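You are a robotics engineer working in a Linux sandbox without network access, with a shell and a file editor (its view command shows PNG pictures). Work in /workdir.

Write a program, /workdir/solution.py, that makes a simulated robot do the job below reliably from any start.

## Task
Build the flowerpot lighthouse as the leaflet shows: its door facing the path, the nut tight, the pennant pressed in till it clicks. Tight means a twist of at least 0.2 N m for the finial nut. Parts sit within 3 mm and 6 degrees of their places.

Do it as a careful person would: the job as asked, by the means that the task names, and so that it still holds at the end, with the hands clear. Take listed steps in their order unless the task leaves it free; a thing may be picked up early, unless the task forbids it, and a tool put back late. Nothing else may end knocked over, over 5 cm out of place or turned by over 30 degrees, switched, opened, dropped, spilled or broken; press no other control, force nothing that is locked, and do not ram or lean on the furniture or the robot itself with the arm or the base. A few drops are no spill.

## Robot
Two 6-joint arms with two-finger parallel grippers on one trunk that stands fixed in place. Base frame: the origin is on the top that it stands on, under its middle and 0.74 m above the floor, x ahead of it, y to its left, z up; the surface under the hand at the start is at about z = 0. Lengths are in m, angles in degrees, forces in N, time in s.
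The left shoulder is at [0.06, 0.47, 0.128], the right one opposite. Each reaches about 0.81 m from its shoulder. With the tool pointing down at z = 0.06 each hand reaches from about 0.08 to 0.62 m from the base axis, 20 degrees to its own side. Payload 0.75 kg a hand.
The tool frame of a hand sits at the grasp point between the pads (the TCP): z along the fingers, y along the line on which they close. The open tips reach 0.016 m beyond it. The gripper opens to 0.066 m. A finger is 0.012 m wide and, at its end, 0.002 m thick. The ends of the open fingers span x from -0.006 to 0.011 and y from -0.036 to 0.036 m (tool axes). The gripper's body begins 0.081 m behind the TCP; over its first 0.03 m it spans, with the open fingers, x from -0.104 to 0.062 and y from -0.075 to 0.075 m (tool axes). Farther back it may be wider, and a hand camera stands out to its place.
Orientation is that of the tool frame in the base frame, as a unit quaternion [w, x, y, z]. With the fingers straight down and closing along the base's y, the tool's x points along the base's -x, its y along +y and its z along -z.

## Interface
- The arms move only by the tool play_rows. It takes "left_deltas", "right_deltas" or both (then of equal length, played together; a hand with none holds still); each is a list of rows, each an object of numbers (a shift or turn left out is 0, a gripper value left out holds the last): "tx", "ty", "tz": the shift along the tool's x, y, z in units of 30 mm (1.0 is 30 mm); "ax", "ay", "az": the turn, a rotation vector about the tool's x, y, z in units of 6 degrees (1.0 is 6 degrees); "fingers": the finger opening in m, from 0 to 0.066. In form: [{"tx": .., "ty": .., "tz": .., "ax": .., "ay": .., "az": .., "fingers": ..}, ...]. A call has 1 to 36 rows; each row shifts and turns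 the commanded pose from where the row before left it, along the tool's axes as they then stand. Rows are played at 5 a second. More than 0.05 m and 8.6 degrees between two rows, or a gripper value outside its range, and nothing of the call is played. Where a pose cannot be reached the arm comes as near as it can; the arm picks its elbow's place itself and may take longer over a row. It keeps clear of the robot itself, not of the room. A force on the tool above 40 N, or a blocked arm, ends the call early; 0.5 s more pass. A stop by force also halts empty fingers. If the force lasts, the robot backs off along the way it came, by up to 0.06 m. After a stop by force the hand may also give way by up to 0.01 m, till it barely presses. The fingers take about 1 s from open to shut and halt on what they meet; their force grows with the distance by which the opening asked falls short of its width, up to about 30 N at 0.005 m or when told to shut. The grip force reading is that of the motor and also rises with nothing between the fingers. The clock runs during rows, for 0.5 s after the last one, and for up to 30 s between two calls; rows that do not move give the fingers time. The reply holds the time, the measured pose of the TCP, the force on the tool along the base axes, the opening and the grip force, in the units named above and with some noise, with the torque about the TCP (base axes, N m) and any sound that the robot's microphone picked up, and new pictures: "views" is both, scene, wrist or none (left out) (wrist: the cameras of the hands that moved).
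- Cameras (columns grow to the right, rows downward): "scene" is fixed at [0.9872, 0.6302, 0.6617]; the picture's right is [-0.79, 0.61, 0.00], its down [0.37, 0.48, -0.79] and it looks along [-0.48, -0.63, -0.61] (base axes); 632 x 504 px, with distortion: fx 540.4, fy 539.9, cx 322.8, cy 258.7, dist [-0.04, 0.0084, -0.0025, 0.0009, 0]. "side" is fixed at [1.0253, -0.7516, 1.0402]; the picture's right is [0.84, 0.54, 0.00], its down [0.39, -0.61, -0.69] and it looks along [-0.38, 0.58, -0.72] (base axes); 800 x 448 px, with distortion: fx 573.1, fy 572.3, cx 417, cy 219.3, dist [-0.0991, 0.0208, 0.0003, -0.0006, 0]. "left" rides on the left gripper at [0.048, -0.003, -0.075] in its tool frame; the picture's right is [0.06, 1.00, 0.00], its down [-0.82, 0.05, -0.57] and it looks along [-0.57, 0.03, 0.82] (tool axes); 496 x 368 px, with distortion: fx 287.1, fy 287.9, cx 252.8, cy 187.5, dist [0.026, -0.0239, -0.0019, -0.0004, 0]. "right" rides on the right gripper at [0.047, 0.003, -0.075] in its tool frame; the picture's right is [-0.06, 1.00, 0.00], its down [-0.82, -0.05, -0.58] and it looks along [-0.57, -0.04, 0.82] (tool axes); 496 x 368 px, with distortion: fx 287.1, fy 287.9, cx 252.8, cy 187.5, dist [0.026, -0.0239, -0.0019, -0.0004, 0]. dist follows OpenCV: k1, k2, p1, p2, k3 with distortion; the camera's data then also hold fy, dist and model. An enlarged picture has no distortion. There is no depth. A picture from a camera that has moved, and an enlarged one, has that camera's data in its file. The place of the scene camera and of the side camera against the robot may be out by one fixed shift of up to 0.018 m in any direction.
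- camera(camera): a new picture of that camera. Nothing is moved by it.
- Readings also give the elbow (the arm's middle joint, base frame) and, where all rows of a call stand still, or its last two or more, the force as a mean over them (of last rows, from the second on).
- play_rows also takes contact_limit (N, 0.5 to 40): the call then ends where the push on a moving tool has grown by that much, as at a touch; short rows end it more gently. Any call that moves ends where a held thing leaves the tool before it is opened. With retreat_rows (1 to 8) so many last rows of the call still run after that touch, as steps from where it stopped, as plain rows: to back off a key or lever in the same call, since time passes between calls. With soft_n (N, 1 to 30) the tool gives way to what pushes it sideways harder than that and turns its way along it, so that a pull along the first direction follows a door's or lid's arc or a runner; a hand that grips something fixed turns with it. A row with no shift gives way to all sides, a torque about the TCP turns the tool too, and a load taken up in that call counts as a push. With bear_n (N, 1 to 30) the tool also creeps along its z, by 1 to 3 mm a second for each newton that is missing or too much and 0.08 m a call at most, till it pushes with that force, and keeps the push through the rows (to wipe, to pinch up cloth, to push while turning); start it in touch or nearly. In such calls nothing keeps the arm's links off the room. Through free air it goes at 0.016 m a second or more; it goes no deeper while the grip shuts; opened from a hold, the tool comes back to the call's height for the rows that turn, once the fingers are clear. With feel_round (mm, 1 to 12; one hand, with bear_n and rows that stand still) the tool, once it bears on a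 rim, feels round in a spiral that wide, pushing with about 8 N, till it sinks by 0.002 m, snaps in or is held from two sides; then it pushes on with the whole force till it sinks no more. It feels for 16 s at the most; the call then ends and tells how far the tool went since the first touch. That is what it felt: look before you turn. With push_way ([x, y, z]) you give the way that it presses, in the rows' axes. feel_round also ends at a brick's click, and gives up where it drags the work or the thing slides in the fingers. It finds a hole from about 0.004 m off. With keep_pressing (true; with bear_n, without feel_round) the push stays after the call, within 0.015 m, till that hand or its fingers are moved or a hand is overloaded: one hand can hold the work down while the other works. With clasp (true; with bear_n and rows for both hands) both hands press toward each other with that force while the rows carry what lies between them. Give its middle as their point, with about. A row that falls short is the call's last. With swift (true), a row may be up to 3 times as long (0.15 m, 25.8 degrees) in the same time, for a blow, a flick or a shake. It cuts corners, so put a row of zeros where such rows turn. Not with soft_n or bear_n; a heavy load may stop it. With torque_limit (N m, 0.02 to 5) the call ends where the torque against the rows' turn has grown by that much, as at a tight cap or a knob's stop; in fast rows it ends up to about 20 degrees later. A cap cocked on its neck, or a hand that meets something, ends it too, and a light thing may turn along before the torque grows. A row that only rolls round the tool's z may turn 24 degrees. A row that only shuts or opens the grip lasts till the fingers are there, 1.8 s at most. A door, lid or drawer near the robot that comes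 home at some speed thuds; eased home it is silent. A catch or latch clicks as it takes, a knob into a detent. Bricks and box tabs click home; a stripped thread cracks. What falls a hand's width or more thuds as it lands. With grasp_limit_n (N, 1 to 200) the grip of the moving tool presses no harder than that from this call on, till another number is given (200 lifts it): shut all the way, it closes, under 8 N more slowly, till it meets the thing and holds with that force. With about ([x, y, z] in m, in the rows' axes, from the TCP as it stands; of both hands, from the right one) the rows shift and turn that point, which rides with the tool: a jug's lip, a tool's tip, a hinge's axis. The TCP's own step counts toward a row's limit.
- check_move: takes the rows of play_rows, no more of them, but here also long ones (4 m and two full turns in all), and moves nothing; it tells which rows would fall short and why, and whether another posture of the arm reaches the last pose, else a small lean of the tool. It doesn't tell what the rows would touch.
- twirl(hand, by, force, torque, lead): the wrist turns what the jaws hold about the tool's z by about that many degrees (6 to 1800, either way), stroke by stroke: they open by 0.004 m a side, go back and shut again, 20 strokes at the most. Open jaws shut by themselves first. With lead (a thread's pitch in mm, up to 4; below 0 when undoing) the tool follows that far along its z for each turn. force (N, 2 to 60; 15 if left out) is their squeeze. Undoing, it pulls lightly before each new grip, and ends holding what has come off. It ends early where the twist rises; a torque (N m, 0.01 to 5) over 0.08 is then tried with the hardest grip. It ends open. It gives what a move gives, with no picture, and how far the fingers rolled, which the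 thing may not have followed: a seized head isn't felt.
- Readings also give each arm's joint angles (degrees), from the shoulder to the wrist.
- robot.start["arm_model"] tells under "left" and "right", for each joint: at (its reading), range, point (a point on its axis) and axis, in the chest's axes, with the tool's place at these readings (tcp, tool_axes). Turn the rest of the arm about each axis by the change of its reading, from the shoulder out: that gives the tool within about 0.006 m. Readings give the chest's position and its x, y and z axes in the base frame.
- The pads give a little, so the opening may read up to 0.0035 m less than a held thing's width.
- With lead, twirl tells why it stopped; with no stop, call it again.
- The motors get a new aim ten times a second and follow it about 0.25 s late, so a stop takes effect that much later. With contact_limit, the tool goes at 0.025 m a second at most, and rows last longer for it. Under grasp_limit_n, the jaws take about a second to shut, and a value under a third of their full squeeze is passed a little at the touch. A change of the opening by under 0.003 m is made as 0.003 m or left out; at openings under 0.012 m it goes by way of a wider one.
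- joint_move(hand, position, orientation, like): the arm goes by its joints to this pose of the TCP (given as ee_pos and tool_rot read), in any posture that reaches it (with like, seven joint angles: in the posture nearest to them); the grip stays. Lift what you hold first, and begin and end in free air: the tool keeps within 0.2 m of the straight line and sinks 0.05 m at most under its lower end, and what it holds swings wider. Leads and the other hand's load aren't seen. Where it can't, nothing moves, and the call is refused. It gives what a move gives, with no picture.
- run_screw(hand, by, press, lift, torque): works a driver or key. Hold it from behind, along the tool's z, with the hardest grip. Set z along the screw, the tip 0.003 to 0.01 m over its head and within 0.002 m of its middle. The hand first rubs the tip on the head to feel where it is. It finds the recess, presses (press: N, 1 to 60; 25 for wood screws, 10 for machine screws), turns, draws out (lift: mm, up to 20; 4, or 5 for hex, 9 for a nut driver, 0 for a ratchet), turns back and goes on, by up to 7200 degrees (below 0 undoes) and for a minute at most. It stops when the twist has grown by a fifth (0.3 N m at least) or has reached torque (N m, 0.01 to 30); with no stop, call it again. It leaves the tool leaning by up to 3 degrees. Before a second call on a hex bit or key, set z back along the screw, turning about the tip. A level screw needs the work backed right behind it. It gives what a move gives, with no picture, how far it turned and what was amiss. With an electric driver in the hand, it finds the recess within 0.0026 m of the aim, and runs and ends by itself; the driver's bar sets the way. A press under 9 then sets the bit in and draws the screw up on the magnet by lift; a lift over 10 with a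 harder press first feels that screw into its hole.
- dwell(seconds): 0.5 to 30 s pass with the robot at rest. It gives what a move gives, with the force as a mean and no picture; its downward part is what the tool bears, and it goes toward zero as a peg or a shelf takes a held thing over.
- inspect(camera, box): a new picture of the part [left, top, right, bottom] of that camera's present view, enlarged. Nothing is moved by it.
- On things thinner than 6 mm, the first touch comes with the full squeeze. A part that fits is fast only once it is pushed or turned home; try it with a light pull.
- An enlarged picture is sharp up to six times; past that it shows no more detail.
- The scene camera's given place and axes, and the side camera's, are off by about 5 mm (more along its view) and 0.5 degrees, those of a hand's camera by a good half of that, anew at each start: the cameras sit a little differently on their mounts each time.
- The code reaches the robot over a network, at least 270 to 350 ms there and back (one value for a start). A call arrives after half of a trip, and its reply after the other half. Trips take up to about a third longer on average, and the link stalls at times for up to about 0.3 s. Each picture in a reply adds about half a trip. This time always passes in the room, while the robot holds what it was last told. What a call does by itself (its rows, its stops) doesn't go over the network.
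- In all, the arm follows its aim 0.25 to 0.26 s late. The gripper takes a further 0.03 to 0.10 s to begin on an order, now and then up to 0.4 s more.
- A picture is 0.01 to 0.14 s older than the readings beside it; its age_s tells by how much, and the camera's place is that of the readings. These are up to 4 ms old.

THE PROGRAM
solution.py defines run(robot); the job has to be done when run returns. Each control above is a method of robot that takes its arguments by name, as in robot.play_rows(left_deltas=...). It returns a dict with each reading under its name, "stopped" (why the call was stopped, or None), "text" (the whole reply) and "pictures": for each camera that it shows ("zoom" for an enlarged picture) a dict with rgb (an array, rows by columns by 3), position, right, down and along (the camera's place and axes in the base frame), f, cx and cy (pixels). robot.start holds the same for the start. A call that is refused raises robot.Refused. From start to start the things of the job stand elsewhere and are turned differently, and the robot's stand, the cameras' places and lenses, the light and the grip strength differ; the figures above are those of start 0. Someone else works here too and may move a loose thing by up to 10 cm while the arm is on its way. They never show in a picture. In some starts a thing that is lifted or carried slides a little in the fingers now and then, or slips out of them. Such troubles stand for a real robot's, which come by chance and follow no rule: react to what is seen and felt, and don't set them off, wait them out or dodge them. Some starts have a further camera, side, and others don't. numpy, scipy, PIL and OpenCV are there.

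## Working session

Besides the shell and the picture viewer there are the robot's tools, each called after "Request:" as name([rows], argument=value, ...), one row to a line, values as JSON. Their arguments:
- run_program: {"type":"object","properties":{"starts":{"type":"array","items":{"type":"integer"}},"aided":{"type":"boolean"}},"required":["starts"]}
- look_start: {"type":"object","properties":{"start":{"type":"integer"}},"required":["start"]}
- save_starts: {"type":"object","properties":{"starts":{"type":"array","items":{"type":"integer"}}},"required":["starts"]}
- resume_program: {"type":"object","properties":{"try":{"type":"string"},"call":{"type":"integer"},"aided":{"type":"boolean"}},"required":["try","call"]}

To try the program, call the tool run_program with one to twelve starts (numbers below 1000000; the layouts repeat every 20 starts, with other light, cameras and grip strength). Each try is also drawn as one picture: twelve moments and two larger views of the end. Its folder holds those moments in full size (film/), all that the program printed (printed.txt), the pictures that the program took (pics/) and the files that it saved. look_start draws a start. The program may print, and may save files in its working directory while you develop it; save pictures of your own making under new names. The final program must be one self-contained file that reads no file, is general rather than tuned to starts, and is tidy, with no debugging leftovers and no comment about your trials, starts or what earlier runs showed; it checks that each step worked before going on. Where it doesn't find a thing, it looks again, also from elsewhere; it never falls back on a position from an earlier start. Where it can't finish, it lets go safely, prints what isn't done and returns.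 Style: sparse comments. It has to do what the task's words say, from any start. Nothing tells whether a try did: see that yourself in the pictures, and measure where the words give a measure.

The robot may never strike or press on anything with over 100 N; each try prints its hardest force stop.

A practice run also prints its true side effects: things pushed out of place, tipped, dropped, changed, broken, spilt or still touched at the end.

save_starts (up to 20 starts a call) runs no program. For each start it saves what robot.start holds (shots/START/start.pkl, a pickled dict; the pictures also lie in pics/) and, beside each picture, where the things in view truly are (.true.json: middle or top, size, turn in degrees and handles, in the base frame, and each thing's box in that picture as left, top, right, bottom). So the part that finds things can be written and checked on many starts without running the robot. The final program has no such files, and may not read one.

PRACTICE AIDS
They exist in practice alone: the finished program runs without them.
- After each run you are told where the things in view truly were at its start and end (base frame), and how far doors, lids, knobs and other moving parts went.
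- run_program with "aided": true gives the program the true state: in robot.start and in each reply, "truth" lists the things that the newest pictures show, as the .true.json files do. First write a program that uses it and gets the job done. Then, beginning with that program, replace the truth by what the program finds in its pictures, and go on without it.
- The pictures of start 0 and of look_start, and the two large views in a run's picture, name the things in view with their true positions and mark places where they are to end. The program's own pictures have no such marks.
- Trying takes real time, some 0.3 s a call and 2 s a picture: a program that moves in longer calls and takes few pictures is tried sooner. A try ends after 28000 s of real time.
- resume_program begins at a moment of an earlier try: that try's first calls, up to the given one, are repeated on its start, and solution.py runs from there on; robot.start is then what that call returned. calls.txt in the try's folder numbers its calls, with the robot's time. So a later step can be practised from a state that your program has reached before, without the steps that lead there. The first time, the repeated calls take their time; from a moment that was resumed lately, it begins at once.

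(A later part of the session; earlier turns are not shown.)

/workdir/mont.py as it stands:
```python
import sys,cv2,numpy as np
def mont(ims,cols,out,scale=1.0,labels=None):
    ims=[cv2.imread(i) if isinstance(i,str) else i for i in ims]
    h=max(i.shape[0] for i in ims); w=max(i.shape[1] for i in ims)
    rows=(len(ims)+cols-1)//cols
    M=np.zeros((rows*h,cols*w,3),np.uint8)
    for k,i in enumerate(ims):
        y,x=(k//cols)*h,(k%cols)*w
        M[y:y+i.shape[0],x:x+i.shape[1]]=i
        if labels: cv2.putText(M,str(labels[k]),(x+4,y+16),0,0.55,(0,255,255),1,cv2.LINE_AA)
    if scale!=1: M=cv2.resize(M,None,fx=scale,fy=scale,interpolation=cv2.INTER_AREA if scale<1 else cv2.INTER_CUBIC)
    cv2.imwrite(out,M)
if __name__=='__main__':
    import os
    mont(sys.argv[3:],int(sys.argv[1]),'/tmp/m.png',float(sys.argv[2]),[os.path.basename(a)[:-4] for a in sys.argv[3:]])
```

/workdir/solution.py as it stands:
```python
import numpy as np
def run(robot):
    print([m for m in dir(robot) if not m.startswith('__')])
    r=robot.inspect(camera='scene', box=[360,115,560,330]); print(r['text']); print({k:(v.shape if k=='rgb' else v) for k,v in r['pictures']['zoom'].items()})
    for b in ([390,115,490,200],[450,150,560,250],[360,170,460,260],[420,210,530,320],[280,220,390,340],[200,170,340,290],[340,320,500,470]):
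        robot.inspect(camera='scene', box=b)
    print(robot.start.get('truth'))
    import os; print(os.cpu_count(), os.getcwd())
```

View /tmp/m.png

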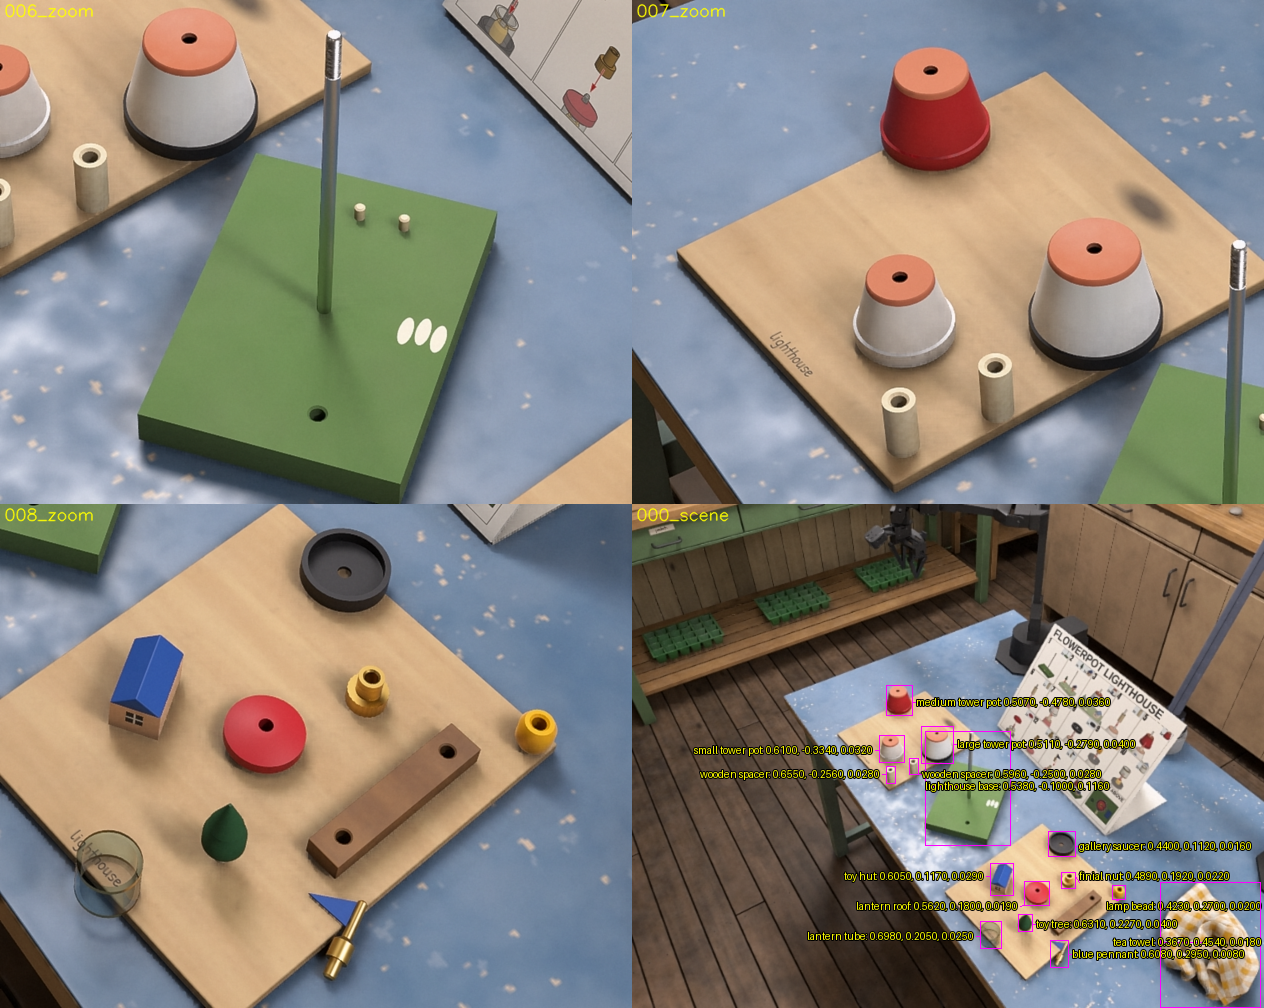

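View /workdir/runs/003_start12/film.png

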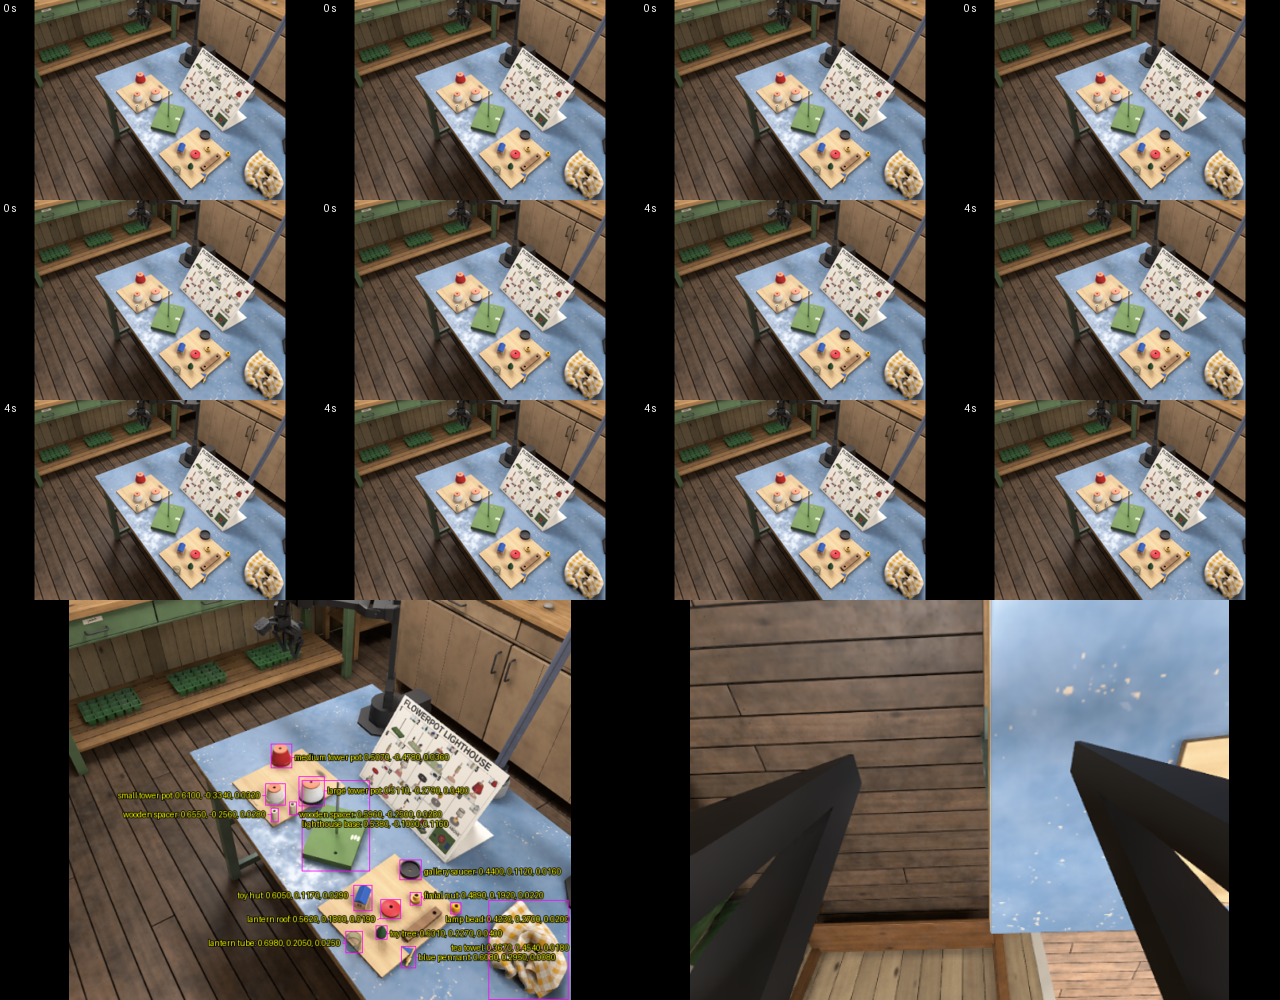

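```bash
mkdir -p /workdir/dev; cd /workdir; cat > dev/kin0.py <<'E'
import numpy as np, pickle, time
from scipy.spatial.transform import Rotation as Rot
D=np.pi/180
def rx(a): c,s=np.cos(a),np.sin(a); return np.array([[1,0,0],[0,c,-s],[0,s,c]])
def ry(a): c,s=np.cos(a),np.sin(a); return np.array([[c,0,s],[0,1,0],[-s,0,c]])
def rz(a): c,s=np.cos(a),np.sin(a); return np.array([[c,-s,0],[s,c,0],[0,0,1]])
def T(R=np.eye(3),p=(0,0,0)):
    M=np.eye(4); M[:3,:3]=R; M[:3,3]=p; return M
SG={'left':-1,'right':1}
def fk(hand,q):
    s=SG[hand]
    M=T(rz(s*q[0]),(0.06,-s*0.47,0.128))@T(ry(q[1]))@T(ry(q[2]),(0.05955,0,0.3))@T(rz(s*q[3]),(0,0,0.2))@T(ry(q[4]),(0,0,0.1))@T(rz(s*q[5]),(0,0,0.2))
    return M
def qs(r,hand): return np.array(r[hand+'_joint angles'])[[0,1,3,4,5,6]]*D
def pose(r,hand):
    w,x,y,z=r[hand+'_tool_rot']; return T(Rot.from_quat([x,y,z,w]).as_matrix(),r[hand+'_ee_pos'])
def quat(M):
    x,y,z,w=Rot.from_matrix(M[:3,:3]).as_quat(); return [float(w),float(x),float(y),float(z)]
def lean(p,head,th,roll=0): return T(rz(head*D)@ry(np.pi-th*D)@rz(roll*D),p)
def radial(hand,p): return np.arctan2(p[1]+SG[hand]*0.47,p[0]-0.06)/D
def diff(A,B):
    return np.r_[(B[:3,3]-A[:3,3])*1000, Rot.from_matrix(B[:3,:3]@A[:3,:3].T).as_rotvec()/D]
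def rows(A,B,step=0.03,ang=6,n=None):
    rv=Rot.from_matrix(A[:3,:3].T@B[:3,:3]).as_rotvec(); dp=B[:3,3]-A[:3,3]
    n=n or max(1,int(np.ceil(max(np.linalg.norm(dp)/step,np.linalg.norm(rv)/D/ang))))
    out=[];R=A[:3,:3]
    for i in range(n):
        t=R.T@dp/n/0.03; a=rv/n/D/6
        out.append(dict(tx=float(t[0]),ty=float(t[1]),tz=float(t[2]),ax=float(a[0]),ay=float(a[1]),az=float(a[2])))
        R=R@Rot.from_rotvec(rv/n).as_matrix()
    return out
np.set_printoptions(precision=2,suppress=True,linewidth=200)
E
cat > /tmp/a.py <<'E'
import sys; sys.path.insert(0,'dev')
from kin0 import *
for i in range(0,20,3):
    s=pickle.load(open(f'shots/{i}/start.pkl','rb'))
    for h in('left','right'):
        print(h,diff(pose(s,h),fk(h,qs(s,h))), diff(T(np.array(s['arm_model'][h]['tool_axes']).T,np.array(s['arm_model'][h]['tcp'])+[0,0,.128]),fk(h,np.array(s['arm_model'][h]['at'])[[0,1,3,4,5,6]]*D)))
        P=s['pictures'][h]; C=T(np.c_[P['right'],P['down'],P['along']],P['position'])
        X=np.linalg.inv(pose(s,h))@C; print('    cam',X[:3,3]*1000,X[:3,:3].T.ravel()*100)
E
python3 /tmp/a.py
cat dev/kin0.py > solution.py; cat >> solution.py <<'E'
def run(robot):
    h='right'; t0=time.time()
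    def show(tag,r,C): print(tag,'t',r['clock'],'wall %.1f'%(time.time()-t0),'err',diff(C,pose(r,h)),'q',qs(r,h)/D,'F',r[h+'_ft_force'],r['stopped'])
    p=[0.5,-0.3,0.25]; C=lean(p,radial(h,p),50)
    r=robot.joint_move(hand=h,position=p,orientation=quat(C)); show('jm',r,C); print(r['text'])
    r=robot.dwell(seconds=1); show('dw',r,C)
    def go(B,tag,**k):
        nonlocal C
        r=robot.play_rows(**{h+'_deltas':rows(C,B)},**k); C=B; show(tag,r,C); return r
    for i in range(2): r=go(C,'zero')
    print(r['text'])
    for ax in range(3):
        for sgn in (1,-1):
            for i in range(5):
                B=C.copy(); B[ax,3]+=sgn*0.002; go(B,f'ax{ax} {sgn}')
    for d in ([0,0.1,0],[0,0,-0.1],[0,-0.1,0],[0,0,0.1]):
        B=C.copy(); B[:3,3]+=d; go(B,str(d)); r=robot.dwell(seconds=0.5); show('dw',r,C); r=robot.dwell(seconds=2); show('dw',r,C)
    r=robot.check_move(right_deltas=[dict(tz=10)]); print(r)
E
```

```text
left [ 0.12  0.37  0.29  0.   -0.03  0.04] [-0.08 -0.01 -0.35  0.01  0.05 -0.04]
    cam [ 47.15  -3.36 -76.21] [  6.03  99.82  -0.03 -81.62   4.9  -57.57 -57.47   3.5   81.76]
right [-0.3   0.28 -0.36 -0.03  0.04  0.04] [-0.1  -0.05 -0.27  0.    0.04  0.04]
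    cam [ 48.01   1.55 -76.76] [ -6.11  99.81   0.07 -81.65  -4.95 -57.52 -57.4   -3.57  81.81]
left [ 0.44  0.01 -0.2   0.13 -0.06 -0.13] [-0.14 -0.03 -0.32 -0.    0.05 -0.05]
    cam [ 47.49  -2.29 -76.14] [  6.04  99.82  -0.07 -81.67   4.91 -57.5  -57.39   3.53  81.82]
right [-0.54  0.05 -0.31  0.04  0.14  0.07] [-0.08  0.06 -0.29  0.01  0.05  0.05]
    cam [ 46.5    2.95 -76.7 ] [ -5.88  99.83  -0.   -81.79  -4.81 -57.34 -57.23  -3.37  81.93]
left [-0.08  0.03 -0.19 -0.02 -0.01  0.03] [-0.07 -0.08 -0.28 -0.    0.05 -0.05]
    cam [ 48.    -3.32 -75.89] [  6.02  99.82  -0.04 -81.71   4.9  -57.43 -57.32   3.48  81.87]
right [-0.26  0.19 -0.67 -0.05  0.1   0.16] [-0.07  0.02 -0.3   0.    0.05  0.04]
    cam [ 48.44   3.3  -76.3 ] [ -5.83  99.82  -0.02 -81.73  -4.79 -57.42 -57.32  -3.32  81.86]
left [-0.28 -0.08 -0.38 -0.03  0.05  0.06] [-0.12 -0.02 -0.33  0.    0.05 -0.05]
    cam [ 47.94  -3.26 -75.91] [  6.21  99.81   0.11 -81.69   5.15 -57.44 -57.35   3.49  81.85]
right [ 0.15  0.06 -0.58  0.02 -0.02 -0.06] [-0.12 -0.02 -0.3   0.01  0.05  0.05]
    cam [ 48.55   3.11 -76.48] [ -6.08  99.81  -0.05 -81.63  -4.99 -57.54 -57.45  -3.46  81.79]
left [-0.31  0.25 -0.38 -0.03  0.19 -0.03] [-0.05 -0.02 -0.28  0.    0.04 -0.05]
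    cam [ 47.84  -3.09 -76.11] [  6.01  99.82  -0.04 -81.8    4.9  -57.3  -57.19   3.48  81.95]
right [ 0.   -0.22 -0.65  0.    0.08  0.04] [-0.13  0.03 -0.34  0.    0.06  0.05]
    cam [ 48.45   3.1  -76.3 ] [ -5.78  99.83   0.01 -81.74  -4.73 -57.41 -57.32  -3.35  81.87]
left [ 0.13  0.07 -0.12 -0.04  0.02  0.05] [-0.09  0.01 -0.35 -0.    0.05 -0.04]
    cam [ 48.04  -2.76 -76.09] [  6.14  99.81  -0.03 -81.7    5.01 -57.45 -57.34   3.56  81.85]
right [ 0.3  -0.2  -0.92 -0.02  0.07 -0.04] [-0.1  -0.04 -0.22  0.    0.04  0.05]
    cam [ 49.69   3.88 -75.68] [ -5.95  99.82  -0.06 -81.68  -4.9  -57.49 -57.39  -3.37  81.82]
left [-0.04  0.09 -0.5  -0.    0.09  0.03] [-0.03 -0.04 -0.25 -0.    0.04 -0.04]
    cam [ 47.6   -2.17 -75.88] [  6.09  99.82  -0.14 -81.69   4.9  -57.48 -57.36   3.62  81.83]
right [-0.38  0.32 -0.02  0.04  0.04  0.15] [-0.09 -0.05 -0.31 -0.    0.05  0.04]
    cam [ 46.83   3.78 -76.33] [ -5.95  99.82  -0.17 -81.64  -4.97 -57.54 -57.44  -3.28  81.79]
```

Request:
run_program(starts=[12])

```text
start 12: the program ran to its end; ended at 59 s after 47 calls; force stops 0; side effects: none; picture: runs/004_start12/film.png
truly, at the start (base frame, m): lighthouse base middle [0.538, -0.1, 0.116], turned -142.0 degrees; large tower pot middle [0.511, -0.279, 0.04], turned -86.0 degrees; medium tower pot middle [0.507, -0.478, 0.036], turned -171.0 degrees; small tower pot middle [0.61, -0.334, 0.032], turned -148.0 degrees; wooden spacer middle [0.596, -0.25, 0.028], turned -86.0 degrees; wooden spacer middle [0.655, -0.256, 0.028], turned -60.0 degrees; gallery saucer middle [0.44, 0.112, 0.016], turned 0.0 degrees; lamp bead middle [0.423, 0.27, 0.02], turned -129.0 degrees; lantern tube middle [0.698, 0.205, 0.025], turned -178.0 degrees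; lantern roof middle [0.562, 0.18, 0.019], turned 96.0 degrees; toy hut middle [0.605, 0.117, 0.029], turned -54.0 degrees; toy tree middle [0.631, 0.227, 0.04], turned -126.0 degrees; finial nut middle [0.489, 0.192, 0.022], turned 166.0 degrees; blue pennant middle [0.608, 0.295, 0.008], turned -64.0 degrees; leaflet middle [0.171, 0.83, 0.133], turned 90.0 degrees; tea towel middle [0.367, 0.454, 0.018], its own corners [[0.374, 0.44, 0.001], [0.42, 0.546, 0.005], [0.412, 0.539, 0.014], [0.259, 0.378, 0.001]], 30% lying open
truly, at the end (base frame, m): lighthouse base middle [0.538, -0.1, 0.116], turned -142.0 degrees; large tower pot middle [0.511, -0.279, 0.04], turned -86.0 degrees; medium tower pot middle [0.507, -0.478, 0.036], turned -171.0 degrees; small tower pot middle [0.61, -0.334, 0.032], turned -148.0 degrees; wooden spacer middle [0.596, -0.25, 0.028], turned -86.0 degrees; wooden spacer middle [0.655, -0.256, 0.028], turned -60.0 degrees; gallery saucer middle [0.44, 0.112, 0.016], turned 0.0 degrees; lamp bead middle [0.423, 0.27, 0.02], turned -129.0 degrees; lantern tube middle [0.698, 0.205, 0.025], turned -178.0 degrees; lantern roof middle [0.562, 0.18, 0.019], turned 96.0 degrees; toy hut middle [0.605, 0.117, 0.029], turned -54.0 degrees; toy tree middle [0.631, 0.227, 0.04], turned -126.0 degrees; finial nut middle [0.489, 0.192, 0.022], turned 166.0 degrees; blue pennant middle [0.608, 0.295, 0.008], turned -64.0 degrees; leaflet middle [0.171, 0.83, 0.133], turned 90.0 degrees; ware board middle [0.544, -0.364, 0.005], turned 95.0 degrees
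0.7 wall 22.5 err [ -2.     1.2  -20.6   -0.98   2.53   0.15] q [ 21.5  -5.8 106.9  -0.5  31.7   0.5] F [0.0, 0.5, -1.5] None
ax2 -1 t 31.7 wall 23.2 err [ -1.9    1.1  -18.1   -0.91   2.44   0.04] q [ 21.4  -5.8 106.8  -0.4  31.7   0.5] F [1.1, 0.6, -0.6] None
ax2 -1 t 32.7 wall 23.9 err [ -1.1    1.4  -15.1   -0.85   2.08   0.03] q [ 21.4  -5.8 106.8  -0.4  31.3   0.4] F [1.6, 0.8, 0.0] None
ax2 -1 t 33.7 wall 24.6 err [ -0.5    1.6  -12.    -0.68   1.75   0.07] q [ 21.4  -5.9 106.8  -0.4  31.    0.4] F [1.3, 1.0, 0.6] None
ax2 -1 t 34.7 wall 25.3 err [ 0.2   1.9  -9.6  -0.5   1.37  0.13] q [ 21.4  -5.9 107.   -0.4  30.4   0.4] F [1.9, 2.1, 1.6] None
ax2 -1 t 35.7 wall 26.0 err [ -0.3    1.4  -10.1   -0.63   1.5    0.07] q [ 21.4  -5.9 107.4  -0.4  30.1   0.4] F [1.9, 1.0, 1.0] None
[0, 0.1, 0] t 37.3 wall 27.5 err [ -2.7   -2.2  -12.6   -0.99   1.43   0.03] q [ 35.8   2.5  98.  -20.3  34.   26.7] F [-2.2, -2.2, -1.8] None
dw t 38.6 wall 28.3 err [ -1.9   -2.4  -12.    -1.16   1.24  -0.06] q [ 35.8   2.5  97.9 -20.5  34.   26.7] F [-3.6, -1.4, -0.6] None
dw t 41.4 wall 30.1 err [ -1.7   -2.1  -11.4   -1.06   1.26  -0.01] q [ 35.8   2.6  97.8 -20.6  34.   26.7] F [-2.1, -0.8, -1.5] None
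[0, 0, -0.1] t 43.0 wall 31.5 err [-0.6  -2.   -4.5  -0.43  0.65 -0.29] q [ 35.8   8.2 109.6 -40.   18.   48.3] F [0.2, 0.1, 1.0] None
dw t 44.2 wall 32.3 err [-0.6  -2.   -5.   -0.66  0.5  -0.29] q [ 35.8   8.3 109.7 -40.4  17.9  48.5] F [-0.1, 0.5, 1.8] None
dw t 47.0 wall 34.0 err [-0.8  -2.4  -5.6  -0.73  0.59 -0.18] q [ 35.8   8.3 109.8 -40.4  17.9  48.5] F [0.3, 0.1, 1.2] None
[0, -0.1, 0] t 48.6 wall 35.5 err [ -0.3    0.3  -12.3   -1.     1.53   0.29] q [ 21.3   1.3 120.   -1.1  10.5   0.7] F [3.1, 2.0, 0.4] None
dw t 49.9 wall 36.3 err [ -0.9    0.9  -12.3   -0.5    1.63   0.02] q [ 21.3   1.2 120.1  -0.2  10.4   0.3] F [2.5, 1.8, 0.3] None
dw t 52.7 wall 38.1 err [ -1.2    0.7  -12.4   -0.5    1.63   0.02] q [ 21.3   1.2 120.2  -0.2  10.4   0.3] F [1.3, 1.3, -0.4] None
[0, 0, 0.1] t 54.3 wall 39.4 err [ -1.5    0.5  -20.1   -0.81   2.2    0.19] q [ 21.3  -5.5 108.5   0.1  29.4   0. ] F [0.0, -0.2, -1.9] None
dw t 55.6 wall 40.2 err [ -1.5    0.6  -19.4   -0.81   2.2    0.19] q [ 21.2  -5.5 108.4   0.1  29.6   0. ] F [-0.3, 0.6, -1.3] None
dw t 58.4 wall 42.0 err [ -1.3    0.6  -18.    -0.76   2.2    0.08] q [ 21.2  -5.5 108.3   0.1  29.6  -0.1] F [0.7, 0.1, -1.8] None
{'stopped': None, 'text': 'every row is in reach', 'every row is in reach': '', 'pictures': {}}
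```

```bash
cd /workdir; cat $(ls -d runs/* | tail -1)/printed.txt
```

```text
jm t 2.2 wall 1.6 err [  2.2   -0.4  -13.2   -1.06   1.78  -0.22] q [ 21.1  -5.3 107.2  -0.7  30.1   0.4] F [2.0, 1.2, 0.2] None
clock: 2.2
left_ee_pos: [0.3296, 0.7122, 0.2097]
left_tool_rot: [-0.01, -0.002, 1.0, -0.01]
left_ft_force: [0.2, -1.1, -0.9]
left_moment: [0.05, -0.03, 0.0]
left_opening: 0.066
left_gripper_force: 0.1
left_joint angles: [-42.0, 1.8, 0.0, 91.4, 0.1, 88.5, -41.8]
left_elbow: [0.1112, 0.516, 0.4261]
right_ee_pos: [0.5022, -0.3004, 0.2368]
right_tool_rot: [0.4, -0.167, 0.898, 0.071]
right_ft_force: [2.0, 1.2, 0.2]
right_moment: [-0.01, 0.06, 0.05]
right_opening: 0.066
right_gripper_force: 0.0
right_joint angles: [21.1, -5.3, 0.0, 107.2, -0.7, 30.1, 0.4]
right_elbow: [0.0892, -0.4588, 0.4321]
chest position: [-0.0001, 0.0, 0.128]
chest axes: [[1.0, 0.0, 0.0], [0.0, 1.0, 0.0], [0.0, 0.0, 1.0]]
dw t 4.0 wall 2.6 err [  2.    -0.8  -12.8   -0.94   1.7   -0.18] q [ 21.1  -5.4 107.3  -0.8  30.1   0.6] F [3.6, 0.0, 0.8] None
zero t 5.0 wall 3.3 err [  1.9   -0.8  -12.9   -0.94   1.7   -0.18] q [ 21.1  -5.4 107.3  -0.8  30.1   0.6] F [2.4, 0.2, -0.4] None
zero t 5.9 wall 3.9 err [  1.7   -0.8  -13.    -0.94   1.7   -0.18] q [ 21.1  -5.4 107.3  -0.9  30.1   0.6] F [2.0, 1.5, 0.2] None
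clock: 5.9
left_ee_pos: [0.3295, 0.7123, 0.2098]
left_tool_rot: [-0.01, -0.002, 1.0, -0.01]
left_ft_force: [-0.8, -1.0, -0.5]
left_mean force: [0.04, 0.04, 0.02]
left_moment: [0.06, -0.02, 0.05]
left_opening: 0.066
left_gripper_force: 0.1
left_joint angles: [-42.0, 1.8, 0.0, 91.4, 0.1, 88.5, -41.8]
left_elbow: [0.1112, 0.516, 0.4261]
right_ee_pos: [0.5017, -0.3008, 0.237]
right_tool_rot: [0.401, -0.167, 0.898, 0.072]
right_ft_force: [2.0, 1.5, 0.2]
right_mean force: [2.31, 0.58, 0.23]
right_moment: [-0.04, 0.0, 0.0]
right_opening: 0.066
right_gripper_force: 0.1
right_joint angles: [21.1, -5.4, 0.0, 107.3, -0.9, 30.1, 0.6]
right_elbow: [0.0892, -0.4588, 0.4321]
right joints allow a turn about the tool's z of: [170.0, -170.0]
chest position: [-0.0001, 0.0, 0.128]
chest axes: [[1.0, 0.0, 0.0], [0.0, 1.0, 0.0], [0.0, 0.0, 1.0]]
ax0 1 t 6.9 wall 5.0 err [ -0.4   -0.8  -13.1   -0.89   1.71  -0.28] q [ 21.1  -5.5 107.3  -0.8  30.1   0.6] F [0.4, -0.1, 0.8] None
ax0 1 t 7.9 wall 5.6 err [ -2.5   -0.5  -13.    -0.89   1.71  -0.28] q [ 21.1  -5.5 107.3  -0.6  30.1   0.5] F [-0.5, -1.1, -0.2] None
ax0 1 t 8.9 wall 6.3 err [ -4.4   -0.4  -12.8   -0.79   1.73  -0.23] q [ 21.1  -5.5 107.3  -0.5  30.1   0.5] F [-1.5, -0.5, -1.2] None
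ax0 1 t 9.9 wall 7.0 err [ -5.     0.7  -12.7   -0.85   1.82   0.13] q [ 21.1  -5.1 107.    0.1  30.1  -0.3] F [-2.9, -0.9, -0.3] None
ax0 1 t 10.9 wall 7.7 err [ -4.3    0.6  -12.3   -0.62   1.71  -0.02] q [ 20.8  -4.7 106.5   0.5  30.1  -0.7] F [-1.9, -0.8, -0.9] None
ax0 -1 t 11.9 wall 8.3 err [ -1.9    0.5  -12.1   -0.67   1.7    0.09] q [ 20.8  -4.7 106.4   0.4  30.1  -0.7] F [-1.3, -1.5, -0.1] None
ax0 -1 t 12.9 wall 9.4 err [  0.2    0.1  -12.    -0.86   1.56  -0.02] q [ 20.8  -4.7 106.4   0.2  30.1  -0.5] F [2.0, 0.4, -0.1] None
ax0 -1 t 13.9 wall 10.0 err [  1.4   -0.5  -13.1   -0.88   1.71  -0.03] q [ 20.8  -4.8 106.6   0.   30.1  -0.3] F [2.9, 0.7, 0.4] None
ax0 -1 t 14.9 wall 10.7 err [  2.4   -1.1  -12.3   -0.87   1.61  -0.29] q [ 20.8  -5.1 106.8  -0.2  30.1  -0.1] F [2.8, 0.7, 0.2] None
ax0 -1 t 15.9 wall 11.3 err [  2.6   -1.7  -12.2   -0.87   1.61  -0.29] q [ 20.9  -5.4 107.2  -0.3  30.1   0.1] F [3.7, 1.0, 0.0] None
ax1 1 t 16.9 wall 11.9 err [  1.3   -1.3  -12.5   -0.82   1.62  -0.14] q [ 21.3  -5.4 107.3  -0.9  30.1   0.9] F [1.8, 0.6, 0.0] None
ax1 1 t 17.8 wall 12.6 err [  0.5   -1.6  -12.7   -0.87   1.61  -0.29] q [ 21.7  -5.5 107.3  -1.4  30.1   1.6] F [1.6, -0.5, 0.3] None
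ax1 1 t 18.8 wall 13.7 err [  0.1   -2.2  -12.2   -0.82   1.62  -0.14] q [ 21.9  -5.5 107.3  -1.8  30.1   2.1] F [1.0, -1.1, -0.3] None
ax1 1 t 19.8 wall 14.4 err [ -0.6   -2.7  -12.4   -0.91   1.55  -0.17] q [ 22.2  -5.5 107.3  -2.4  30.    2.7] F [-0.2, -1.0, -0.1] None
ax1 1 t 20.8 wall 15.1 err [ -1.2   -2.7  -12.    -0.91   1.55  -0.17] q [ 22.6  -5.5 107.3  -2.9  30.1   3.4] F [-1.1, -0.6, -1.1] None
ax1 -1 t 21.8 wall 15.8 err [ -1.4   -0.2  -11.9   -0.66   1.6   -0.17] q [ 22.7  -5.5 107.3  -2.7  30.1   3.3] F [-0.4, -0.5, 0.0] None
ax1 -1 t 22.8 wall 16.4 err [ -1.6    2.3  -12.1   -0.77   1.68   0.04] q [ 22.6  -5.5 107.3  -2.2  30.    2.8] F [0.5, 0.3, -0.3] None
ax1 -1 t 23.8 wall 17.1 err [ -0.7    1.8  -11.9   -0.77   1.68   0.04] q [ 22.2  -5.5 107.3  -1.6  30.    2. ] F [1.4, 0.8, 0.2] None
ax1 -1 t 24.8 wall 18.1 err [ -0.1    1.9  -12.2   -0.77   1.68   0.04] q [ 21.8  -5.5 107.3  -1.   30.    1.2] F [1.8, 1.4, 1.4] None
ax1 -1 t 25.8 wall 18.7 err [  0.4    2.7  -12.2   -0.77   1.68   0.04] q [ 21.6  -5.5 107.3  -0.7  30.    0.8] F [3.2, 1.1, 0.2] None
ax2 1 t 26.8 wall 19.4 err [  0.3    2.6  -14.3   -0.67   1.7    0.09] q [ 21.5  -5.5 107.3  -0.6  30.1   0.8] F [1.7, 1.4, -0.2] None
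ax2 1 t 27.8 wall 20.1 err [ -1.3    2.2  -16.1   -0.82   1.93   0.04] q [ 21.5  -5.7 107.4  -0.7  30.5   0.8] F [0.9, 0.7, 0.4] None
ax2 1 t 28.7 wall 20.8 err [ -1.9    1.8  -18.5   -0.97   2.17  -0.01] q [ 21.5  -5.7 107.3  -0.6  30.8   0.7] F [-0.8, 1.8, -1.2] None
ax2 1 t 29.7 wall 21.5 err [ -2.4    1.5  -19.9   -1.02   2.42  -0.01] q [ 21.5  -5.8 107.1  -0.5  31.3   0.6] F [-0.3, 0.8, -1.4] None
ax2 1 t 30.7 wall 22.5 err [ -2.     1.2  -20.6   -0.98   2.53   0.15] q [ 21.5  -5.8 106.9  -0.5  31.7   0.5] F [0.0, 0.5, -1.5] None
ax2 -1 t 31.7 wall 23.2 err [ -1.9    1.1  -18.1   -0.91   2.44   0.04] q [ 21.4  -5.8 106.8  -0.4  31.7   0.5] F [1.1, 0.6, -0.6] None
ax2 -1 t 32.7 wall 23.9 err [ -1.1    1.4  -15.1   -0.85   2.08   0.03] q [ 21.4  -5.8 106.8  -0.4  31.3   0.4] F [1.6, 0.8, 0.0] None
ax2 -1 t 33.7 wall 24.6 err [ -0.5    1.6  -12.    -0.68   1.75   0.07] q [ 21.4  -5.9 106.8  -0.4  31.    0.4] F [1.3, 1.0, 0.6] None
ax2 -1 t 34.7 wall 25.3 err [ 0.2   1.9  -9.6  -0.5   1.37  0.13] q [ 21.4  -5.9 107.   -0.4  30.4   0.4] F [1.9, 2.1, 1.6] None
ax2 -1 t 35.7 wall 26.0 err [ -0.3    1.4  -10.1   -0.63   1.5    0.07] q [ 21.4  -5.9 107.4  -0.4  30.1   0.4] F [1.9, 1.0, 1.0] None
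[0, 0.1, 0] t 37.3 wall 27.5 err [ -2.7   -2.2  -12.6   -0.99   1.43   0.03] q [ 35.8   2.5  98.  -20.3  34.   26.7] F [-2.2, -2.2, -1.8] None
dw t 38.6 wall 28.3 err [ -1.9   -2.4  -12.    -1.16   1.24  -0.06] q [ 35.8   2.5  97.9 -20.5  34.   26.7] F [-3.6, -1.4, -0.6] None
dw t 41.4 wall 30.1 err [ -1.7   -2.1  -11.4   -1.06   1.26  -0.01] q [ 35.8   2.6  97.8 -20.6  34.   26.7] F [-2.1, -0.8, -1.5] None
[0, 0, -0.1] t 43.0 wall 31.5 err [-0.6  -2.   -4.5  -0.43  0.65 -0.29] q [ 35.8   8.2 109.6 -40.   18.   48.3] F [0.2, 0.1, 1.0] None
dw t 44.2 wall 32.3 err [-0.6  -2.   -5.   -0.66  0.5  -0.29] q [ 35.8   8.3 109.7 -40.4  17.9  48.5] F [-0.1, 0.5, 1.8] None
dw t 47.0 wall 34.0 err [-0.8  -2.4  -5.6  -0.73  0.59 -0.18] q [ 35.8   8.3 109.8 -40.4  17.9  48.5] F [0.3, 0.1, 1.2] None
[0, -0.1, 0] t 48.6 wall 35.5 err [ -0.3    0.3  -12.3   -1.     1.53   0.29] q [ 21.3   1.3 120.   -1.1  10.5   0.7] F [3.1, 2.0, 0.4] None
dw t 49.9 wall 36.3 err [ -0.9    0.9  -12.3   -0.5    1.63   0.02] q [ 21.3   1.2 120.1  -0.2  10.4   0.3] F [2.5, 1.8, 0.3] None
dw t 52.7 wall 38.1 err [ -1.2    0.7  -12.4   -0.5    1.63   0.02] q [ 21.3   1.2 120.2  -0.2  10.4   0.3] F [1.3, 1.3, -0.4] None
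[0, 0, 0.1] t 54.3 wall 39.4 err [ -1.5    0.5  -20.1   -0.81   2.2    0.19] q [ 21.3  -5.5 108.5   0.1  29.4   0. ] F [0.0, -0.2, -1.9] None
dw t 55.6 wall 40.2 err [ -1.5    0.6  -19.4   -0.81   2.2    0.19] q [ 21.2  -5.5 108.4   0.1  29.6   0. ] F [-0.3, 0.6, -1.3] None
dw t 58.4 wall 42.0 err [ -1.3    0.6  -18.    -0.76   2.2    0.08] q [ 21.2  -5.5 108.3   0.1  29.6  -0.1] F [0.7, 0.1, -1.8] None
{'stopped': None, 'text': 'every row is in reach', 'every row is in reach': '', 'pictures': {}}
```

```bash
cd /workdir; cat >> dev/kin0.py <<'E'
class Rec:
    def __init__(s,robot): s.r=robot; s.log=[('start',{},robot.start)]; s.Refused=robot.Refused; s.start=robot.start
    def __getattr__(s,n):
        f=getattr(s.r,n)
        def g(**k):
            t=time.time(); r=f(**k); r['wall']=time.time()-t; s.log.append((n,k,r)); return r
        return g
    def save(s): pickle.dump(s.log,open('log.pkl','wb'))
def boxat(P,p,rad):
    d=np.array(p)-P['position']; z=d@P['along']; u=P['cx']+P['f']*(d@P['right'])/z; v=P['cy']+P['f']*(d@P['down'])/z
    H,W=P['rgb'].shape[:2]; r=P['f']*rad/z; b=np.array([u-r*W/H,v-r,u+r*W/H,v+r])
    return [int(np.clip(b[0],0,W-8)),int(np.clip(b[1],0,H-8)),int(np.clip(b[2],8,W)),int(np.clip(b[3],8,H))]
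E
cat dev/kin0.py > solution.py; cat >> solution.py <<'E'
def run(robot):
    robot=Rec(robot); rng=np.random.default_rng(1); S=robot.start['pictures']
    tr={t['name']:t for t in robot.start['truth']}; b=np.array(tr['lighthouse base']['centre'])
    def jm(h,C):
        try: return robot.joint_move(hand=h,position=C[:3,3].tolist(),orientation=quat(C))
        except robot.Refused as e: print('refused',str(e)[:50])
    for h in('left','right'):
        p=[0.38,-SG[h]*0.55,0.28]; jm(h,lean(p,radial(h,p),10))
    for c in('scene','side'):
        robot.inspect(camera=c,box=boxat(S[c],b,0.16))
        for y in(-0.33,0.22): robot.inspect(camera=c,box=boxat(S[c],[0.52,y,0],0.17))
        for t in robot.start['truth']:
            if 'size' in t and max(t['size'])<0.1: robot.inspect(camera=c,box=boxat(S[c],t['centre'],0.05))
    for h in('left','right'):
        s=-SG[h]; n=0
        while n<22:
            th=rng.uniform(0,45); p=np.array([rng.uniform(0.36,0.55),b[1]+s*rng.uniform(0.18,0.42),rng.uniform(0.15,0.28)])
            hd=np.arctan2(b[1]-p[1],b[0]-p[0])/D+rng.uniform(-15,15)
            if abs(hd-radial(h,p))>60 or th+35>np.arctan2(np.hypot(*(p-b)[:2]),p[2])/D+22: continue
            C=lean(p,hd,th,rng.uniform(-15,15)); w=p-0.2*C[:3,2]-[0.06,s*0.47,0.128]
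            if np.linalg.norm(w)>0.58: continue
            if jm(h,C): robot.dwell(seconds=0.5); robot.camera(camera=h); n+=1
        p=[0.5,s*0.25,0.2]
        for hd,th in((radial(h,p),80),(radial(h,p)+50*s,80)):
            jm(h,lean(p,hd,th))
            for c in('scene','side'): robot.inspect(camera=c,box=boxat(S[c],np.array(p)-0.07*lean(p,hd,th)[:3,2],0.12))
        p=[0.38,-SG[h]*0.55,0.28]; jm(h,lean(p,radial(h,p),10))
    robot.save()
E
```

```text
(no output)
```

Request:
run_program(starts=[8,10], aided=true)

```text
start 8: the program ran to its end; ended at 204 s after 180 calls; force stops 0; side effects: none; picture: runs/005_start8/film.png
truly, at the start (base frame, m): lighthouse base middle [0.487, -0.095, 0.116], turned 86.0 degrees; large tower pot middle [0.438, -0.27, 0.04], turned 168.0 degrees; medium tower pot middle [0.464, -0.505, 0.033], turned -166.0 degrees; small tower pot middle [0.584, -0.321, 0.032], turned -126.0 degrees; wooden spacer middle [0.613, -0.395, 0.028], turned -120.0 degrees; wooden spacer middle [0.668, -0.266, 0.009], turned 104.0 degrees; gallery saucer middle [0.361, 0.257, 0.015], turned -75.0 degrees; lamp bead middle [0.385, 0.165, 0.02], turned -143.0 degrees; lantern tube middle [0.566, 0.054, 0.025], turned 124.0 degrees; lantern roof middle [0.616, 0.273, 0.019], turned -75.0 degrees; toy hut middle [0.441, 0.12, 0.029], turned -160.0 degrees; toy tree middle [0.639, 0.038, 0.031], turned -54.0 degrees; finial nut middle [0.615, 0.119, 0.022], turned 143.0 degrees; blue pennant middle [0.452, 0.225, 0.013], turned -110.0 degrees; leaflet middle [0.219, -0.006, 0.133], turned 90.0 degrees; ware board middle [0.503, 0.174, 0.012], turned 88.0 degrees
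truly, at the end (base frame, m): lighthouse base middle [0.487, -0.095, 0.116], turned 86.0 degrees; large tower pot middle [0.438, -0.27, 0.04], turned 168.0 degrees; medium tower pot middle [0.464, -0.505, 0.033], turned -166.0 degrees; small tower pot middle [0.584, -0.321, 0.032], turned -126.0 degrees; wooden spacer middle [0.613, -0.395, 0.028], turned -120.0 degrees; wooden spacer middle [0.668, -0.266, 0.009], turned 104.0 degrees; gallery saucer middle [0.361, 0.257, 0.015], turned -75.0 degrees; lamp bead middle [0.385, 0.165, 0.02], turned -143.0 degrees; lantern tube middle [0.566, 0.054, 0.025], turned 124.0 degrees; lantern roof middle [0.616, 0.273, 0.019], turned -75.0 degrees; toy hut middle [0.441, 0.12, 0.029], turned -160.0 degrees; toy tree middle [0.639, 0.038, 0.031], turned -54.0 degrees; finial nut middle [0.615, 0.119, 0.022], turned 143.0 degrees; blue pennant middle [0.452, 0.225, 0.013], turned -110.0 degrees; tea towel middle [0.317, 0.454, 0.018], its own corners [[0.324, 0.44, 0.001], [0.37, 0.546, 0.005], [0.362, 0.539, 0.014], [0.209, 0.378, 0.001]], 30% lying open; ware board middle [0.51, -0.364, 0.005], turned 94.0 degrees

start 10: the program ran to its end; ended at 198 s after 180 calls; force stops 0; side effects: none; picture: runs/005_start10/film.png
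truly, at the start (base frame, m): lighthouse base middle [0.497, -0.003, 0.116], turned 88.0 degrees; large tower pot middle [0.63, -0.346, 0.04], turned 2.0 degrees; medium tower pot middle [0.431, -0.295, 0.036], turned -99.0 degrees; small tower pot middle [0.516, -0.163, 0.032], turned -3.0 degrees; wooden spacer middle [0.511, -0.358, 0.028], turned -32.0 degrees; wooden spacer middle [0.652, -0.148, 0.019], turned -61.0 degrees; gallery saucer middle [0.388, 0.263, 0.016], turned 11.0 degrees; lamp bead middle [0.332, 0.342, 0.011], turned 62.0 degrees; lantern tube middle [0.563, 0.137, 0.022], turned -132.0 degrees; lantern roof middle [0.444, 0.162, 0.019], turned -67.0 degrees; toy hut middle [0.612, 0.216, 0.029], turned -75.0 degrees; toy tree middle [0.644, 0.281, 0.04], turned -142.0 degrees; finial nut middle [0.434, 0.403, 0.017], turned 172.0 degrees; blue pennant middle [0.556, 0.323, 0.013], turned -145.0 degrees; leaflet middle [0.213, -0.036, 0.133], turned 84.0 degrees; ware board middle [0.513, 0.268, 0.012], turned 89.0 degrees
truly, at the end (base frame, m): lighthouse base middle [0.497, -0.003, 0.116], turned 88.0 degrees; large tower pot middle [0.63, -0.346, 0.04], turned 2.0 degrees; medium tower pot middle [0.431, -0.295, 0.036], turned -99.0 degrees; small tower pot middle [0.516, -0.163, 0.032], turned -3.0 degrees; wooden spacer middle [0.511, -0.358, 0.028], turned -32.0 degrees; wooden spacer middle [0.652, -0.148, 0.019], turned -61.0 degrees; gallery saucer middle [0.388, 0.263, 0.016], turned 11.0 degrees; lamp bead middle [0.332, 0.342, 0.011], turned 62.0 degrees; lantern tube middle [0.563, 0.137, 0.022], turned -132.0 degrees; lantern roof middle [0.444, 0.162, 0.019], turned -67.0 degrees; toy hut middle [0.612, 0.216, 0.029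], turned -75.0 degrees; toy tree middle [0.644, 0.281, 0.04], turned -142.0 degrees; finial nut middle [0.434, 0.403, 0.017], turned 172.0 degrees; blue pennant middle [0.556, 0.323, 0.013], turned -145.0 degrees; tea towel middle [0.317, 0.554, 0.018], its own corners [[0.324, 0.54, 0.001], [0.37, 0.646, 0.005], [0.362, 0.639, 0.014], [0.209, 0.478, 0.001]], 30% lying open; ware board middle [0.501, -0.28, 0.005], turned 93.0 degrees
```

```bash
cd /workdir; ls runs; python3 - <<'E'
import pickle,glob,numpy as np
for f in sorted(glob.glob('runs/*/log.pkl')):
    L=pickle.load(open(f,'rb'))
    for n in('inspect','camera','joint_move','dwell'): print(f,n,np.mean([r['wall'] for m,k,r in L if m==n]),len([1 for m,k,r in L if m==n]))
print([r for m,k,r in L if m=='camera'][0].keys())
E
```

```text
002_start12
003_start12
004_start12
005_start10
005_start8
runs/005_start10/log.pkl inspect 0.8561732828617096 40
runs/005_start10/log.pkl camera 0.8827801997011359 44
runs/005_start10/log.pkl joint_move 1.3365765947561998 52
runs/005_start10/log.pkl dwell 0.9216799573464827 44
runs/005_start8/log.pkl inspect 0.8836187124252319 40
runs/005_start8/log.pkl camera 0.8952095400203358 44
runs/005_start8/log.pkl joint_move 1.3795406634990985 52
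runs/005_start8/log.pkl dwell 0.9168608622117476 44
dict_keys(['stopped', 'text', 'taken', 'truth', 'pictures', 'wall'])
```

```bash
cd /workdir; cat > /tmp/a.py <<'E'
import pickle,sys,cv2,numpy as np
sys.path.insert(0,'.')
from mont import mont
L=pickle.load(open('runs/005_start8/log.pkl','rb'))
Z=[r['pictures']['zoom']['rgb'][:,:,::-1] for m,k,r in L if m=='inspect']
def crop(i,s=150):
    h,w=i.shape[:2]; return np.ascontiguousarray(i[h//2-s:h//2+s,w//2-s:w//2+s])
mont([crop(z) for z in Z[3:16]]+[crop(z) for z in Z[24:32]][:5],6,'/tmp/m.png')
mont([np.ascontiguousarray(z) for z in Z[32:40]],3,'/tmp/m2.png',0.75)
W=[np.ascontiguousarray(list(r['pictures'].values())[0]['rgb'][:,:,::-1]) for m,k,r in L if m=='camera']
mont(W[:4]+W[22:26],4,'/tmp/m3.png',0.9)
E
python3 /tmp/a.py
```

```text
(no output)
```

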